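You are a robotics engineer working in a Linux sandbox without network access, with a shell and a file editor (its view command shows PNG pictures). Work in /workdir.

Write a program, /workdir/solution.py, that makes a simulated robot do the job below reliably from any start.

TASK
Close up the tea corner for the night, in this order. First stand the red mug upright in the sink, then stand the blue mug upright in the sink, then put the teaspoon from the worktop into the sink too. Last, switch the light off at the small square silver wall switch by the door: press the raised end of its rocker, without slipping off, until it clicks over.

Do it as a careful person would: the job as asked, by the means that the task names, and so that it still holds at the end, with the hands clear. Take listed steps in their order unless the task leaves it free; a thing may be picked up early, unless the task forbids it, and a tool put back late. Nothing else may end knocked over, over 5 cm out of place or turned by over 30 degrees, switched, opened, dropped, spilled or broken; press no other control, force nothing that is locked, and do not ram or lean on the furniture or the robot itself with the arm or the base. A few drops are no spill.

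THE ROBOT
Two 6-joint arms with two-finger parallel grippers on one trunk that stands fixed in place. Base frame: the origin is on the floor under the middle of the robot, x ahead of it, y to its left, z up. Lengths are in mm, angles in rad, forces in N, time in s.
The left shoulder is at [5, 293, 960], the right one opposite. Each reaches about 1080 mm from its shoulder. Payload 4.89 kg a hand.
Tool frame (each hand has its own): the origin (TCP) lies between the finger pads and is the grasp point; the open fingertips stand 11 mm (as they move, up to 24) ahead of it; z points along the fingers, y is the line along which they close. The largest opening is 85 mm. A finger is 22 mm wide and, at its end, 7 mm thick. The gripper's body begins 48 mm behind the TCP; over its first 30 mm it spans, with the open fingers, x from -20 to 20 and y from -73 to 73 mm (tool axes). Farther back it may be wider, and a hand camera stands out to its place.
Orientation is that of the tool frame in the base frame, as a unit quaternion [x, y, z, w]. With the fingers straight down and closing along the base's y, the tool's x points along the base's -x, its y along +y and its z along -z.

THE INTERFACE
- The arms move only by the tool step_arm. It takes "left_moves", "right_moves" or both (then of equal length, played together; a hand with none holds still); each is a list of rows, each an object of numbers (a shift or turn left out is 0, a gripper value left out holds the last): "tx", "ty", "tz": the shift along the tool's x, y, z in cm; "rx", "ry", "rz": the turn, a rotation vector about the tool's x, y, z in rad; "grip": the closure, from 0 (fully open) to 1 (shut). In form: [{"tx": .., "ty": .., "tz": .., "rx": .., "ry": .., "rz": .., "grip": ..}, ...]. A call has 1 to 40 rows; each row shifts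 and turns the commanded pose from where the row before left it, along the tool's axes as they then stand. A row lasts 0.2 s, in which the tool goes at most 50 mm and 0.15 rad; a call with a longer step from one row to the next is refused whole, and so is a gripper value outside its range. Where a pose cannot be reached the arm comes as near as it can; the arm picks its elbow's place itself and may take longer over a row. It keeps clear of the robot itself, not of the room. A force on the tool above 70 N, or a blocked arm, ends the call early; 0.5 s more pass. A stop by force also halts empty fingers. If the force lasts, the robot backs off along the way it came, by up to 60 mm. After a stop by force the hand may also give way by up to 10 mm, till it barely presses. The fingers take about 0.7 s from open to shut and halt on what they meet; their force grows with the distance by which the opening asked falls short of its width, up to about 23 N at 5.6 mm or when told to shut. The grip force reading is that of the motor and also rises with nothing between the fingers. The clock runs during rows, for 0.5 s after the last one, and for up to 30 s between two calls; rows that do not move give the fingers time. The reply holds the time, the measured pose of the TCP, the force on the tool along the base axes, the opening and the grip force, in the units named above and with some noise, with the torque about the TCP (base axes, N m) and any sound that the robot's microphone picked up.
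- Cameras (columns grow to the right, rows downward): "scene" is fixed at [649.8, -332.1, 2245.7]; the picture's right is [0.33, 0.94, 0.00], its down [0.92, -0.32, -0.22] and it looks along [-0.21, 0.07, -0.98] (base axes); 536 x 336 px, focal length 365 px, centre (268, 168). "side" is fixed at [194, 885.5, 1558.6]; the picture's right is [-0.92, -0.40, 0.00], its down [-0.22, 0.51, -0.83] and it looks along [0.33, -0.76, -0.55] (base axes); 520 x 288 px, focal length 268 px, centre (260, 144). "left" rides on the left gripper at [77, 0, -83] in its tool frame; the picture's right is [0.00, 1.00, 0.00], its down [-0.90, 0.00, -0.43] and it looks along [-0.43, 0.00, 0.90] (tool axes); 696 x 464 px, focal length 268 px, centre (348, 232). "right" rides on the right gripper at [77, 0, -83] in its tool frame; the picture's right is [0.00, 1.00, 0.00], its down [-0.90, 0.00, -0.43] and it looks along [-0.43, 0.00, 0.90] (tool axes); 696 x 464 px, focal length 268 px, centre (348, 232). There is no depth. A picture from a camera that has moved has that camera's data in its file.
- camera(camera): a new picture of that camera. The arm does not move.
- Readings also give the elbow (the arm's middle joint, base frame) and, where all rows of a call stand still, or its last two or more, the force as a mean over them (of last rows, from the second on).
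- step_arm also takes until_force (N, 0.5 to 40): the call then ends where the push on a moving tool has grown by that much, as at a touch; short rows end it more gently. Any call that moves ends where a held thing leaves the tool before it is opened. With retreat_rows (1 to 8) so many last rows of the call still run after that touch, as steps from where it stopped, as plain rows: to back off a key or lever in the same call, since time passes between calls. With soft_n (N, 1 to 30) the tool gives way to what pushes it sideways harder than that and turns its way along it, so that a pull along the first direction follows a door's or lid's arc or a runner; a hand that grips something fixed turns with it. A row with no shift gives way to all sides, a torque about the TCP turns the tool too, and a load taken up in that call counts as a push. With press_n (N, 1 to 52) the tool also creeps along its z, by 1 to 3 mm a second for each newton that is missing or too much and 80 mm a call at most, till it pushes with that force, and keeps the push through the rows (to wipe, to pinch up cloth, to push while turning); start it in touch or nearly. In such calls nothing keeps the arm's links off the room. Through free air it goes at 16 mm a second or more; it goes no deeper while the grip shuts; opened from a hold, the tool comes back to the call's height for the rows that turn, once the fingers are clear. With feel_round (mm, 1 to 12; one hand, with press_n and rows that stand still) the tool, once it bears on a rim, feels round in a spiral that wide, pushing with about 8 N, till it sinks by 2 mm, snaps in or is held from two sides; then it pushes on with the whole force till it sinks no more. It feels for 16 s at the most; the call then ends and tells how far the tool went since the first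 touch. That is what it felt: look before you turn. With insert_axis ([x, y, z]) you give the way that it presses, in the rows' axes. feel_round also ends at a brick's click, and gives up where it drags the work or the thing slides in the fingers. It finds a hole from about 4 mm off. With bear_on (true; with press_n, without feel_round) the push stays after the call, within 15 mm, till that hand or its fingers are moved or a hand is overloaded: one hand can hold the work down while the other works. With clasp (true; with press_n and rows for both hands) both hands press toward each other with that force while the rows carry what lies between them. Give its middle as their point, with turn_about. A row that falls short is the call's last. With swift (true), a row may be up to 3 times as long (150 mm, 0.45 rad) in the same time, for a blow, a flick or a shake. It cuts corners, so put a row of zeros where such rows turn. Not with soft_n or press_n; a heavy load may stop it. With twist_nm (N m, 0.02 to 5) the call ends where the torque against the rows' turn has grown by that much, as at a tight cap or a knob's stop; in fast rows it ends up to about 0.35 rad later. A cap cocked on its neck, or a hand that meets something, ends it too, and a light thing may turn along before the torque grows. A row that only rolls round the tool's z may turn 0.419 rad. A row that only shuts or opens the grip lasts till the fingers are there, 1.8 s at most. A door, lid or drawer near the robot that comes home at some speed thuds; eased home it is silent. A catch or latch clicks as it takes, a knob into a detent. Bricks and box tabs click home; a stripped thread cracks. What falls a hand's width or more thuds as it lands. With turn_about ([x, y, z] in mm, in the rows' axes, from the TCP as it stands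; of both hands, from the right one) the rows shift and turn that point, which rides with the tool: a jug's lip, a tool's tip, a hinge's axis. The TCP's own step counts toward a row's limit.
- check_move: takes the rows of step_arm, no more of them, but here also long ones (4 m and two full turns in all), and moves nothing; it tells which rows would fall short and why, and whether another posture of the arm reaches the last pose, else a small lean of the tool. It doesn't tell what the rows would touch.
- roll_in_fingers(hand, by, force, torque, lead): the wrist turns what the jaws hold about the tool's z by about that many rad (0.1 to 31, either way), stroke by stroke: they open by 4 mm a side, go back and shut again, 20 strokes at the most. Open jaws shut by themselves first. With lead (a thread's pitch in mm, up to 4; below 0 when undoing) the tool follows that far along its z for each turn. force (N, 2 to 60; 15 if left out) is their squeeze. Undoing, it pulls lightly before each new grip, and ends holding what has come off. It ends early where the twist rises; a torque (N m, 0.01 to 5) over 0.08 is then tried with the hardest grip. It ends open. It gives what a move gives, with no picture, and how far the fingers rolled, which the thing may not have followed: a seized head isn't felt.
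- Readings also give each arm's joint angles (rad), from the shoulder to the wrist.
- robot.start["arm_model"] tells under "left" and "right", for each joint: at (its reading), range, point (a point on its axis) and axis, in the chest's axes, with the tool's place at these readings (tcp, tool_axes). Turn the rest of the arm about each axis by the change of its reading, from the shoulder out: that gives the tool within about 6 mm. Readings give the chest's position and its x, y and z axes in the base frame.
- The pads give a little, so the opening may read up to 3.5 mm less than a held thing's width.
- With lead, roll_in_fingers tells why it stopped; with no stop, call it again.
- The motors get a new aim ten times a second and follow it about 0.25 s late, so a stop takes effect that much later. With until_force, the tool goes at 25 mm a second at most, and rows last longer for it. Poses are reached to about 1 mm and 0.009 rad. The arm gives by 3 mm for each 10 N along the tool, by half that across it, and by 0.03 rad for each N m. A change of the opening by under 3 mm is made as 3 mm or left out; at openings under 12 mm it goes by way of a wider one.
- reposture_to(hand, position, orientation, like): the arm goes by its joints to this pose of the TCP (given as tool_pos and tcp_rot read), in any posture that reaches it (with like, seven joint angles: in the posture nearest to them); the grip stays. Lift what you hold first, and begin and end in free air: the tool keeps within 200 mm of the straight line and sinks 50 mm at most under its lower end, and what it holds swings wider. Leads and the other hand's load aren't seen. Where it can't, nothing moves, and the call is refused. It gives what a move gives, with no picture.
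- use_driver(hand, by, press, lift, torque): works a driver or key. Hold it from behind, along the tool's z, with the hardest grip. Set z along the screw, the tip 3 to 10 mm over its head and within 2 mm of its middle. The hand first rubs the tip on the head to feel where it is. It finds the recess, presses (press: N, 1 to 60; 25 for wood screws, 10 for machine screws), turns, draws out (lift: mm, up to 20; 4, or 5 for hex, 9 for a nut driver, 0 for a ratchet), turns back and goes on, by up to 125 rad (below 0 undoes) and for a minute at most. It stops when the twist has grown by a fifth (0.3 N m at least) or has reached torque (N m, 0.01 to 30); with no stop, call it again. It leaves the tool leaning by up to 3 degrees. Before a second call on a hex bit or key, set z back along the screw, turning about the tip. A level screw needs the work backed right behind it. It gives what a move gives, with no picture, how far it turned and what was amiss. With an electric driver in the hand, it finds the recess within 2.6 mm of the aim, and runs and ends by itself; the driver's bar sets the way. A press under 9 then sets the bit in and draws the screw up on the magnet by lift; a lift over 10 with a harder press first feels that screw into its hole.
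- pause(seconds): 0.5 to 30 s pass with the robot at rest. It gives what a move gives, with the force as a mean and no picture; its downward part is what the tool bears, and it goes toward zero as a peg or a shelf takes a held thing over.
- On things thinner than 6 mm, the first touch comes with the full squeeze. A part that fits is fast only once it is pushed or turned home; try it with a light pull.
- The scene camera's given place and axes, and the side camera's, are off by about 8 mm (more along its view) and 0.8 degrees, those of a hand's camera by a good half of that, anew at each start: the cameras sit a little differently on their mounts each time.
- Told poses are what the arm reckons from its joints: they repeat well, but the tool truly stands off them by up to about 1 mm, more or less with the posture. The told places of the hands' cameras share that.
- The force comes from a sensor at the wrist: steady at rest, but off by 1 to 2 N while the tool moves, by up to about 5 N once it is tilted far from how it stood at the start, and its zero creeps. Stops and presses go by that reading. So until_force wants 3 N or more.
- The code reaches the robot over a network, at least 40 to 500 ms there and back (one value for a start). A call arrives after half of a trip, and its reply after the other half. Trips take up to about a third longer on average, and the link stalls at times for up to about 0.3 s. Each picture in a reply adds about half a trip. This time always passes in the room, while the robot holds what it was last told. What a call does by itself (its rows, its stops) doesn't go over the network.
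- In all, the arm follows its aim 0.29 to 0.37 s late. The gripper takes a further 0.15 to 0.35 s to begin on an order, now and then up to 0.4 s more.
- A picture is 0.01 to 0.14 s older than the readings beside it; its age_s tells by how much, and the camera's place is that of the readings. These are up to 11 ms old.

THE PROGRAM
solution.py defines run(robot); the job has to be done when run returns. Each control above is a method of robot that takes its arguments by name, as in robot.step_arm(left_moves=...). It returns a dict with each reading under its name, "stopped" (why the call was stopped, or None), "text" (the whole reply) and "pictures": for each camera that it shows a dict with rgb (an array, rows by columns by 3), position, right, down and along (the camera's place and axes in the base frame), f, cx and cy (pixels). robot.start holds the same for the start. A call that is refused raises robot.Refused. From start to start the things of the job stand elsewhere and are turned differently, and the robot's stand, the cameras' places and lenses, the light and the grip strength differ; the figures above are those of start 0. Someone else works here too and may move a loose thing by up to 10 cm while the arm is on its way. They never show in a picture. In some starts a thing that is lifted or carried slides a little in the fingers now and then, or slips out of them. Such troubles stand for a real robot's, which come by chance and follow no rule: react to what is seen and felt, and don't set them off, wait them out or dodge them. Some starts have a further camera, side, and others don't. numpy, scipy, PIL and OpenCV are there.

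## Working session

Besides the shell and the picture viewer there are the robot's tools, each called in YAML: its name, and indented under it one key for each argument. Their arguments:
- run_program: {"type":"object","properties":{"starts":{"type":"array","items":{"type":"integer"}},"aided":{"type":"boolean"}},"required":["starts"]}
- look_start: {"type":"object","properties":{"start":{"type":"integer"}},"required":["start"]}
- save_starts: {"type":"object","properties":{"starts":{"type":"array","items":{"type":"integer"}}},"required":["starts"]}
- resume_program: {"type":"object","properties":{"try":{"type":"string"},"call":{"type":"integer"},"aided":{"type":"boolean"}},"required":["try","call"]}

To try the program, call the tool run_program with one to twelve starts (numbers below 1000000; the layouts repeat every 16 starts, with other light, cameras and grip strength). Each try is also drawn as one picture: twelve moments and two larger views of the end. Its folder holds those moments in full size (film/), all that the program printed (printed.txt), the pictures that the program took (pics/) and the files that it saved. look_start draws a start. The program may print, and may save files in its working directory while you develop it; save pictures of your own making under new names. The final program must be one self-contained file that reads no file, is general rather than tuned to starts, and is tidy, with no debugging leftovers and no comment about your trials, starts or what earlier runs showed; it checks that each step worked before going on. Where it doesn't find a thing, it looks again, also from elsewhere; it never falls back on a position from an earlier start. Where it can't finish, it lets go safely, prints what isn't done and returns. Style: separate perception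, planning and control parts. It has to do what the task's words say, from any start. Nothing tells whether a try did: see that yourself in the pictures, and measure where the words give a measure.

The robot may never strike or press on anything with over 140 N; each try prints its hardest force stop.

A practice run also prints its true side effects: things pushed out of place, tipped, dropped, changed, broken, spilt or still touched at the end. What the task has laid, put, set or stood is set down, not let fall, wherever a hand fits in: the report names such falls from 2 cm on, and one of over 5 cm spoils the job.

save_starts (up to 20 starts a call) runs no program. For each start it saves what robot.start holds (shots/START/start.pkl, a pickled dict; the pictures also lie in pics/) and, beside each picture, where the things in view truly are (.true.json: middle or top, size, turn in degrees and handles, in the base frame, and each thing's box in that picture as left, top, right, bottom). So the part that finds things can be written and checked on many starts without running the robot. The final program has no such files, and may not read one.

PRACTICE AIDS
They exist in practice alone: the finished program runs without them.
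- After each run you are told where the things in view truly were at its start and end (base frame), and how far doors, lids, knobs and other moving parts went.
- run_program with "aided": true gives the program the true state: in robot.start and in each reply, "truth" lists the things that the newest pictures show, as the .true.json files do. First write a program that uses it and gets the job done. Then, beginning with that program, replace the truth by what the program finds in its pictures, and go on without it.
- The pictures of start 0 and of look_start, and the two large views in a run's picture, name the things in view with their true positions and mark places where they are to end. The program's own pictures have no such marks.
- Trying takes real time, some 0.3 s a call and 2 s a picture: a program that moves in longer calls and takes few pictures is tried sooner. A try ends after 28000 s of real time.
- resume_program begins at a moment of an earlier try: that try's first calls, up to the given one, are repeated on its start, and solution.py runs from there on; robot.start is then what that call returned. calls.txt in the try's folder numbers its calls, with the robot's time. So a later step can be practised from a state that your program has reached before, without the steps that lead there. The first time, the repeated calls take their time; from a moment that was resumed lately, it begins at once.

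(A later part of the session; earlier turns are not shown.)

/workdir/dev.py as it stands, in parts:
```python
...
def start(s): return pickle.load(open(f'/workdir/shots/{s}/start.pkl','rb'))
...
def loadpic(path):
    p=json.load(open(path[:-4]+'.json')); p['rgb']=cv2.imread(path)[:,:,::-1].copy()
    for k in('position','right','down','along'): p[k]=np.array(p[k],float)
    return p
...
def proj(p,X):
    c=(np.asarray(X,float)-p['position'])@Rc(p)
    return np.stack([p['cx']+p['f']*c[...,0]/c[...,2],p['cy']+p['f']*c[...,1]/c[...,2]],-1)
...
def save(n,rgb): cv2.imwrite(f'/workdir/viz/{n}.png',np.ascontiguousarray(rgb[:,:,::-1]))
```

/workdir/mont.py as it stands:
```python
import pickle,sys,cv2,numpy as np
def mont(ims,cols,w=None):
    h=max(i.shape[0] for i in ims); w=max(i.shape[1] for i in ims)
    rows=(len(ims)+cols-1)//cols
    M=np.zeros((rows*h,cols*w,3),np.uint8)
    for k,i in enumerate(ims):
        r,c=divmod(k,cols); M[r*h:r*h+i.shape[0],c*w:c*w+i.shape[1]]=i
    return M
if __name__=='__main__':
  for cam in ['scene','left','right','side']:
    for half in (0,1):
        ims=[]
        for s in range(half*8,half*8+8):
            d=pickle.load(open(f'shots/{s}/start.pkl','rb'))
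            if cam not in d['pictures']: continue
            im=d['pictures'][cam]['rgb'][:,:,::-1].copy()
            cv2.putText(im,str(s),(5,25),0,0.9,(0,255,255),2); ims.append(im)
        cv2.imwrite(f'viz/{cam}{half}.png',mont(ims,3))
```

```bash
cd /workdir; grep -v '^right' runs/004_start0/printed.txt | head -48 | cut -c1-330
```

```text
left go [ 462.4  268.1 1145. ] -> [ 462.   268.4 1144.8] rot err 0.002 F [-0.1, -0.2, -0.4] w 85.2 0.1 stop None t 6.6 []
left go [ 462.4  268.1 1055. ] -> [ 462.2  268.6 1055.3] rot err 0.004 F [0.0, 0.2, 0.3] w 38.0 0.1 stop None t 8.4 []
left go [462.4 268.1 995. ] -> [462.9 268.  995.2] rot err 0.004 F [0.2, 0.1, 0.1] w 38.0 0.0 stop None t 12.0 []
left grip 1.0 6.4 23.0 [0.0, -0.4, 0.0] 13.6
left go [462.4 268.1 995. ] -> [462.7 267.9 995.6] rot err 0.004 F [0.0, 0.0, 0.3] w 6.4 22.3 stop None t 15.1 []
left go [ 462.4  268.1 1035. ] -> [ 463.   268.5 1034.8] rot err 0.004 F [0.4, 0.0, -2.9] w 6.4 23.0 stop None t 16.7 []
[0.08, 0.07, 0.0] [{'name': 'mug', 'centre': [478.0, 243.0, 996.0], 'size': [116.0, 78.0, 95.0], 'yaw': 36.0, 'tilt': 2, 'foot_top_z': [947.0, 1046.0], 'handles': [[522.0, 274.0, 1005.0]]}, {'name': 'mug', 'centre': [685.0, 287.0, 957.0], 'size': [116.0, 78.0, 95.0], 'yaw': 160.0, 'tilt': 0, 'foot_top_z': [910.0, 1005.0], 'handl
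left go [ 621. -128. 1035.] -> [ 621.6 -127.7 1034.8] rot err 0.004 F [0.0, 0.8, -2.9] w 6.4 23.0 stop None t 21.1 []
left go [ 621. -128.  845.] -> [ 621.9 -127.7  844.8] rot err 0.004 F [0.0, 0.2, -2.5] w 6.4 22.9 stop None t 23.9 []
left go [ 621. -128.  810.] -> [ 622.3 -127.8  826.4] rot err 0.004 F [0.2, 0.1, -1.9] w 6.4 22.9 stop stopped in row 7 (left hand): the force on the tool changed by as much as was asked; the commanded pose now lies on the row's line, as far along as the tool got t 25.8 []
left go [ 622.3 -127.8  826.4] -> [ 622.4 -127.8  826.6] rot err 0.003 F [0.1, -0.3, -2.9] w 6.4 22.8 stop None t 27.3 []
[{'name': 'mug', 'centre': [637.0, -153.0, 788.0], 'size': [116.0, 78.0, 95.0], 'yaw': 36.0, 'tilt': 1, 'foot_top_z': [740.0, 837.0], 'handles': [[681.0, -122.0, 797.0]]}, {'name': 'mug', 'centre': [685.0, 287.0, 957.0], 'size': [116.0, 78.0, 95.0], 'yaw': 160.0, 'tilt': 0, 'foot_top_z': [910.0, 1005.0], 'handles': [[635.0, 305.
left grip 0.6 34.1 0.0 [0.1, -0.1, -0.1] 28.9
left go [ 621. -128. 1095.] -> [ 620.9 -126.4 1095.6] rot err 0.002 F [0.1, 0.1, -0.3] w 34.1 0.0 stop None t 31.0 []
left grip 0 84.8 0.0 [0.1, 0.2, -0.1] 32.7
left go [ 702.9  243.5 1145. ] -> [ 703.   245.3 1144.8] rot err 0.004 F [0.2, 0.1, -0.1] w 84.8 0.1 stop None t 35.9 []
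left go [ 702.9  243.5 1055. ] -> [ 702.7  244.4 1054.1] rot err 0.003 F [-0.3, 0.3, 0.0] w 38.4 0.1 stop None t 37.7 []
left go [702.9 243.5 995. ] -> [702.8 244.3 994.7] rot err 0.004 F [0.3, -0.2, 0.2] w 38.4 0.0 stop None t 41.3 []
left grip 1.0 6.0 22.3 [0.0, 0.1, 3.2] 42.8
left go [702.9 243.5 995. ] -> [702.8 244.4 995.1] rot err 0.006 F [0.1, 0.0, 2.8] w 6.0 22.4 stop None t 44.3 []
left go [ 702.9  243.5 1035. ] -> [ 702.9  244.8 1034.8] rot err 0.006 F [0.5, 0.0, -3.5] w 6.0 22.6 stop None t 45.9 []
[-0.1, 0.05, -0.01] [{'name': 'mug', 'centre': [637.0, -153.0, 787.0], 'size': [116.0, 78.0, 95.0], 'yaw': 36.0, 'tilt': 0, 'foot_top_z': [740.0, 835.0], 'handles': [[681.0, -121.0, 795.0]]}, {'name': 'mug', 'centre': [685.0, 286.0, 996.0], 'size': [116.0, 78.0, 95.0], 'yaw': 160.0, 'tilt': 2, 'foot_top_z': [946.0, 1045.0], 'han
left go [ 621.  -32. 1035.] -> [ 621.3  -31.3 1034.9] rot err 0.002 F [-0.1, 0.5, -2.7] w 6.0 23.1 stop None t 49.3 []
left go [621. -32. 845.] -> [621.  -31.6 845.9] rot err 0.002 F [0.1, 0.0, -2.7] w 6.0 22.0 stop None t 52.1 []
left go [621. -32. 810.] -> [620.8 -32.1 826.2] rot err 0.000 F [0.1, 0.0, -2.0] w 6.0 22.2 stop stopped in row 7 (left hand): the force on the tool changed by as much as was asked; the commanded pose now lies on the row's line, as far along as the tool got t 54.1 []
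left go [620.8 -32.1 826.2] -> [620.9 -32.1 826.5] rot err 0.000 F [0.1, 0.1, -1.7] w 6.0 22.5 stop None t 55.6 []
[{'name': 'mug', 'centre': [637.0, -153.0, 787.0], 'size': [116.0, 78.0, 95.0], 'yaw': 36.0, 'tilt': 0, 'foot_top_z': [740.0, 835.0], 'handles': [[681.0, -121.0, 795.0]]}, {'name': 'mug', 'centre': [603.0, 10.0, 788.0], 'size': [116.0, 78.0, 95.0], 'yaw': 160.0, 'tilt': 1, 'foot_top_z': [739.0, 837.0], 'handles': [[553.0, 28.0, 
left grip 0.6 34.1 0.0 [-0.3, -0.4, 0.0] 57.0
left go [ 621.  -32. 1095.] -> [ 620.6  -31.1 1094.9] rot err 0.000 F [0.3, 0.2, -0.2] w 34.1 0.0 stop None t 59.1 []
left grip 0 85.2 0.0 [-0.3, 0.1, -0.1] 60.8
left go [ 489.  489. 1117.] -> [ 488.5  490.2 1116.1] rot err 0.007 F [0.0, -0.7, -0.3] w 85.2 0.0 stop None t 64.5 []
left go [ 489.  489. 1017.] -> [ 488.7  489.8 1016.3] rot err 0.003 F [0.2, -0.5, 0.1] w 85.2 0.0 stop None t 65.8 []
left go [489. 489. 957.] -> [488.5 488.9 956.3] rot err 0.009 F [-0.5, 0.0, 0.4] w 25.2 0.0 stop None t 67.6 []
left go [489. 489. 917.] -> [489.  489.5 933.7] rot err 0.009 F [-0.1, 0.2, 0.7] w 25.2 0.1 stop stopped in row 10 (left hand): the force on the tool changed by as much as was asked; the commanded pose now lies on the row's line, as far along as the tool got t 70.4 []
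left go [489.  489.5 933.7] -> [489.  489.5 933.7] rot err 0.000 F [0.2, 0.4, 0.2] w 25.2 0.1 stop None t 71.8 []
left go [489.  489.5 936.2] -> [489.  489.4 936.2] rot err 0.000 F [0.0, 0.3, 0.1] w 25.2 0.1 stop None t 73.3 []
left grip 1.0 7.5 23.5 [-0.1, 0.6, -0.2] 74.9
left go [489.  489.5 976.2] -> [488.6 489.2 976.6] rot err 0.006 F [-0.2, 0.6, -0.2] w 7.5 22.9 stop None t 76.5 []
[{'name': 'teaspoon', 'centre': [493.0, 508.0, 958.0], 'size': [140.0, 29.0, 14.0], 'yaw': 78.0, 'tilt': 0, 'foot_top_z': [950.0, 965.0], 'handles': [[488.0, 489.0, 957.0]]}]
left go [489.  489.5 926.2] -> [489.  489.1 936.2] rot err 0.006 F [-0.6, 0.1, 0.4] w 7.5 22.8 stop stopped in row 16 (left hand): the force on the tool changed by as much as was asked; the commanded pose now lies on the row's line, as far along as the tool got t 80.4 []
left grip 0.7 25.6 0.0 [0.2, 0.4, 0.0] 81.7
left go [ 489.   489.1 1136.2] -> [ 488.5  489.6 1135.9] rot err 0.000 F [-0.3, -0.1, -0.2] w 25.6 0.0 stop None t 83.4 []
[-0.649, -0.632, 0.0, 1.909, 2.307, 1.934, 0.208]
[-0.719, -0.265, 0.0, 2.08, 3.054, 2.004, 0.143]
[  2.40104345 -26.99193316   3.41621642]
[7.0, 0.0]
[7.0, 0.0]
[7.0, 0.0]
```

```bash
cd /workdir; python3 -c "
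from dev import *
f=sorted(glob.glob('runs/004_start0/pics/*_left.png'));print([os.path.basename(x)[:3] for x in f])
ims=[]
for k in [2,3,4,5,6,7,8,16,17,18,19,20,21,22]:
    if k>=len(f): continue
    im=cv2.resize(loadpic(f[k])['rgb'],None,fx=.7,fy=.7,interpolation=cv2.INTER_AREA);cv2.putText(im,os.path.basename(f[k])[:3],(5,20),0,.7,(255,255,0),2);ims.append(im)
for n in sorted(glob.glob('runs/004_start0/pics/*_right.png'))[-1:]+sorted(glob.glob('runs/004_start0/pics/*_scene.png'))[-1:]: ims.append(cv2.resize(loadpic(n)['rgb'],(487,325)))
save('a',mont(ims,4))
"
```

```text
['000', '005', '007', '010', '013', '015', '018', '023', '028', '030', '032', '035', '039', '041', '044', '049', '054', '056', '059', '061', '066', '068', '070']
```

View /workdir/viz/a.png

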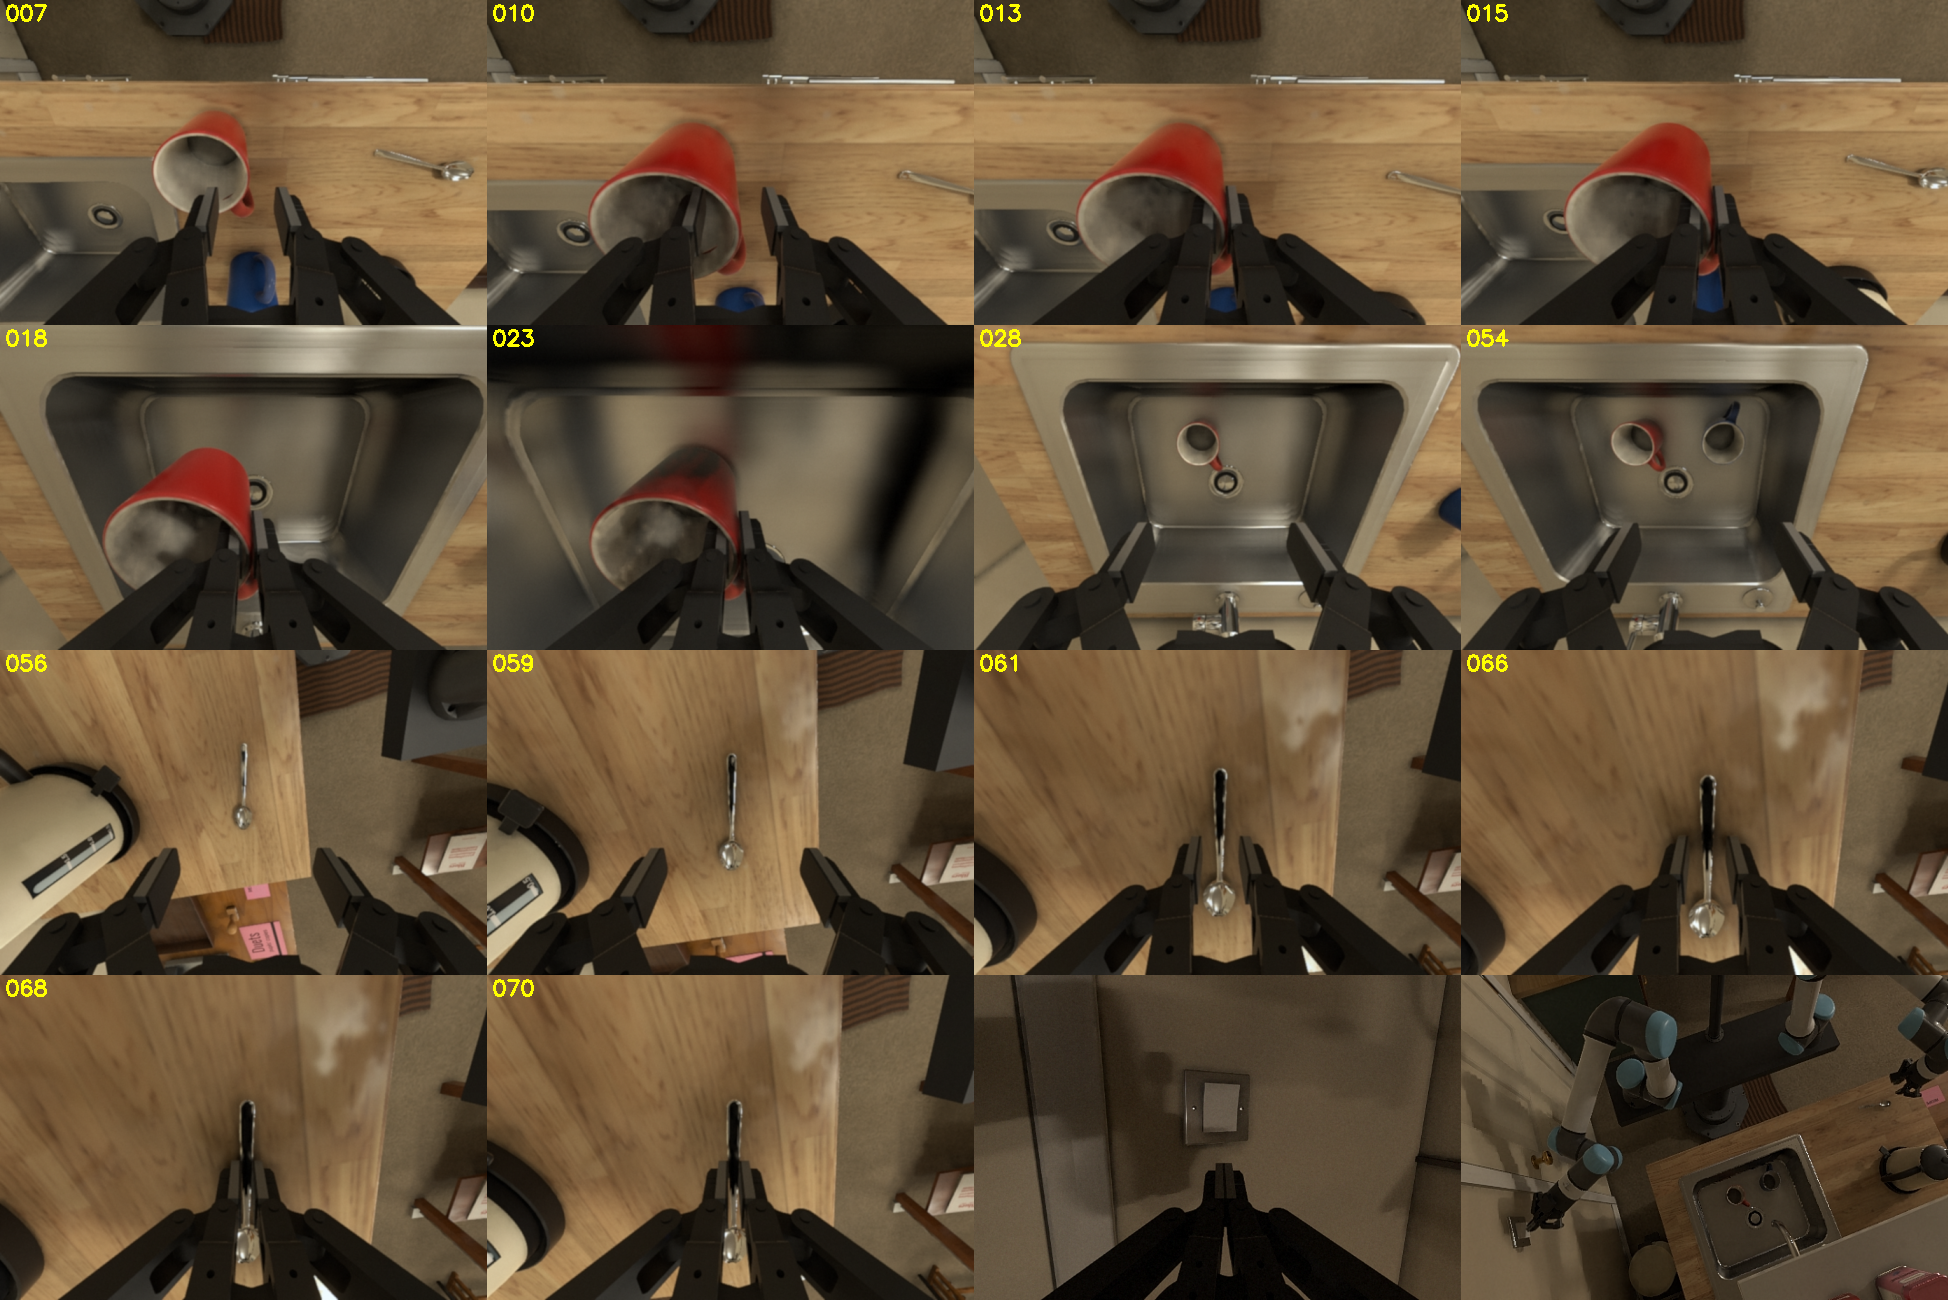

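```bash
cd /workdir
ls -l --time-style=full-iso runs/*/solution.py runs/*/film.png runs/004_start0/pics/00[05]_left.png solution.py; ls runs/004_start0/film
```

```text
-rw-r--r-- 1 agent agent 1212832 1970-01-01 00:00:00.000000000 +0000 runs/002_start0/film.png
-rw-r--r-- 1 agent agent    2764 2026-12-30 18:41:37.054904403 +0000 runs/002_start0/solution.py
-rw-r--r-- 1 agent agent 1444043 1970-01-01 00:00:00.000000000 +0000 runs/003_start0/film.png
-rw-r--r-- 1 agent agent    3310 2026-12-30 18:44:17.794228552 +0000 runs/003_start0/solution.py
-rw-r--r-- 1 agent agent 1476519 1970-01-01 00:00:00.000000000 +0000 runs/004_start0/film.png
-rw-r--r-- 1 agent agent  378857 1970-01-01 00:00:00.000000000 +0000 runs/004_start0/pics/000_left.png
-rw-r--r-- 1 agent agent  370776 1970-01-01 00:00:00.000000000 +0000 runs/004_start0/pics/005_left.png
-rw-r--r-- 1 agent agent    4674 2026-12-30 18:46:53.442051350 +0000 runs/004_start0/solution.py
-rw-r--r-- 1 agent agent    4674 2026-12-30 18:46:35.173501094 +0000 solution.py
00_0s.png
01_12s.png
02_27s.png
03_38s.png
04_49s.png
05_61s.png
06_66s.png
07_80s.png
08_92s.png
09_104s.png
10_117s.png
11_120s.png
```

```bash
cd /workdir; cat > t.py <<'E'
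from dev import *
ims=[]
for n,box in [('runs/003_start0/pics/000_right.png',(190,270,300,400)),('runs/004_start0/pics/056_left.png',(180,270,290,400)),('runs/003_start0/pics/009_right.png',(293,250,403,380)),('shots/3/pics/000_left.png',(155,270,265,400))]:
    im=loadpic(n)['rgb'][box[1]:box[3],box[0]:box[2]]
    im=(255*(im/255.)**0.55).astype(np.uint8)
    im=cv2.resize(im,None,fx=4.5,fy=4.5,interpolation=cv2.INTER_CUBIC);ims.append(im)
save('a',mont(ims,4))
from scipy.spatial.transform import Rotation as Rot
np.set_printoptions(precision=3,suppress=True)
for s in range(4):
  d=start(s)
  for h in('left','right'):
    p=d['pictures'][h];R=Rot.from_quat(d[h+'_tcp_rot']).as_matrix();t=np.array(d[h+'_tool_pos'])
    print(s,h,R.T@(p['position']-t),R.T@p['along'],R.T@p['right'],proj(p,t+R@[11,-42.6,11]),proj(p,t+R@[11,42.6,11]),proj(p,t+R@[-11,42.6,11]))
E
python3 t.py
```

```text
0 left [ 75.9    -0.566 -82.899] [-0.432  0.001  0.902] [ 0.     1.    -0.001] [247.767 274.822] [450.193 274.727] [442.241 314.872]
0 right [ 76.9  -0.4 -83.6] [-0.431  0.002  0.902] [-0.     1.    -0.002] [248.206 276.219] [448.773 275.965] [441.038 315.709]
1 left [ 77.5  -1.  -83.2] [-0.429  0.002  0.903] [-0.     1.    -0.002] [249.387 278.548] [450.186 278.258] [442.363 317.94 ]
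1 right [ 77.3   0.3 -83.4] [-0.429  0.002  0.903] [-0.     1.    -0.002] [246.539 277.682] [447.176 277.407] [439.588 317.101]
2 left [ 77.7    -0.166 -82.9  ] [-0.43  -0.     0.903] [-0.001  1.     0.   ] [248.003 278.721] [449.087 278.643] [441.327 318.31 ]
2 right [ 77.1   0.1 -83.4] [-0.431 -0.001  0.902] [-0.001  1.     0.001] [247.673 276.83 ] [448.419 276.736] [440.734 316.488]
3 left [ 76.366  -0.5   -83.147] [-0.431 -0.     0.902] [0.001 1.    0.001] [248.335 275.35 ] [450.031 275.719] [442.066 315.695]
3 right [ 76.9  -0.5 -83.5] [-0.429 -0.     0.903] [0.    1.    0.001] [248.877 276.524] [449.645 276.675] [441.822 316.474]
```

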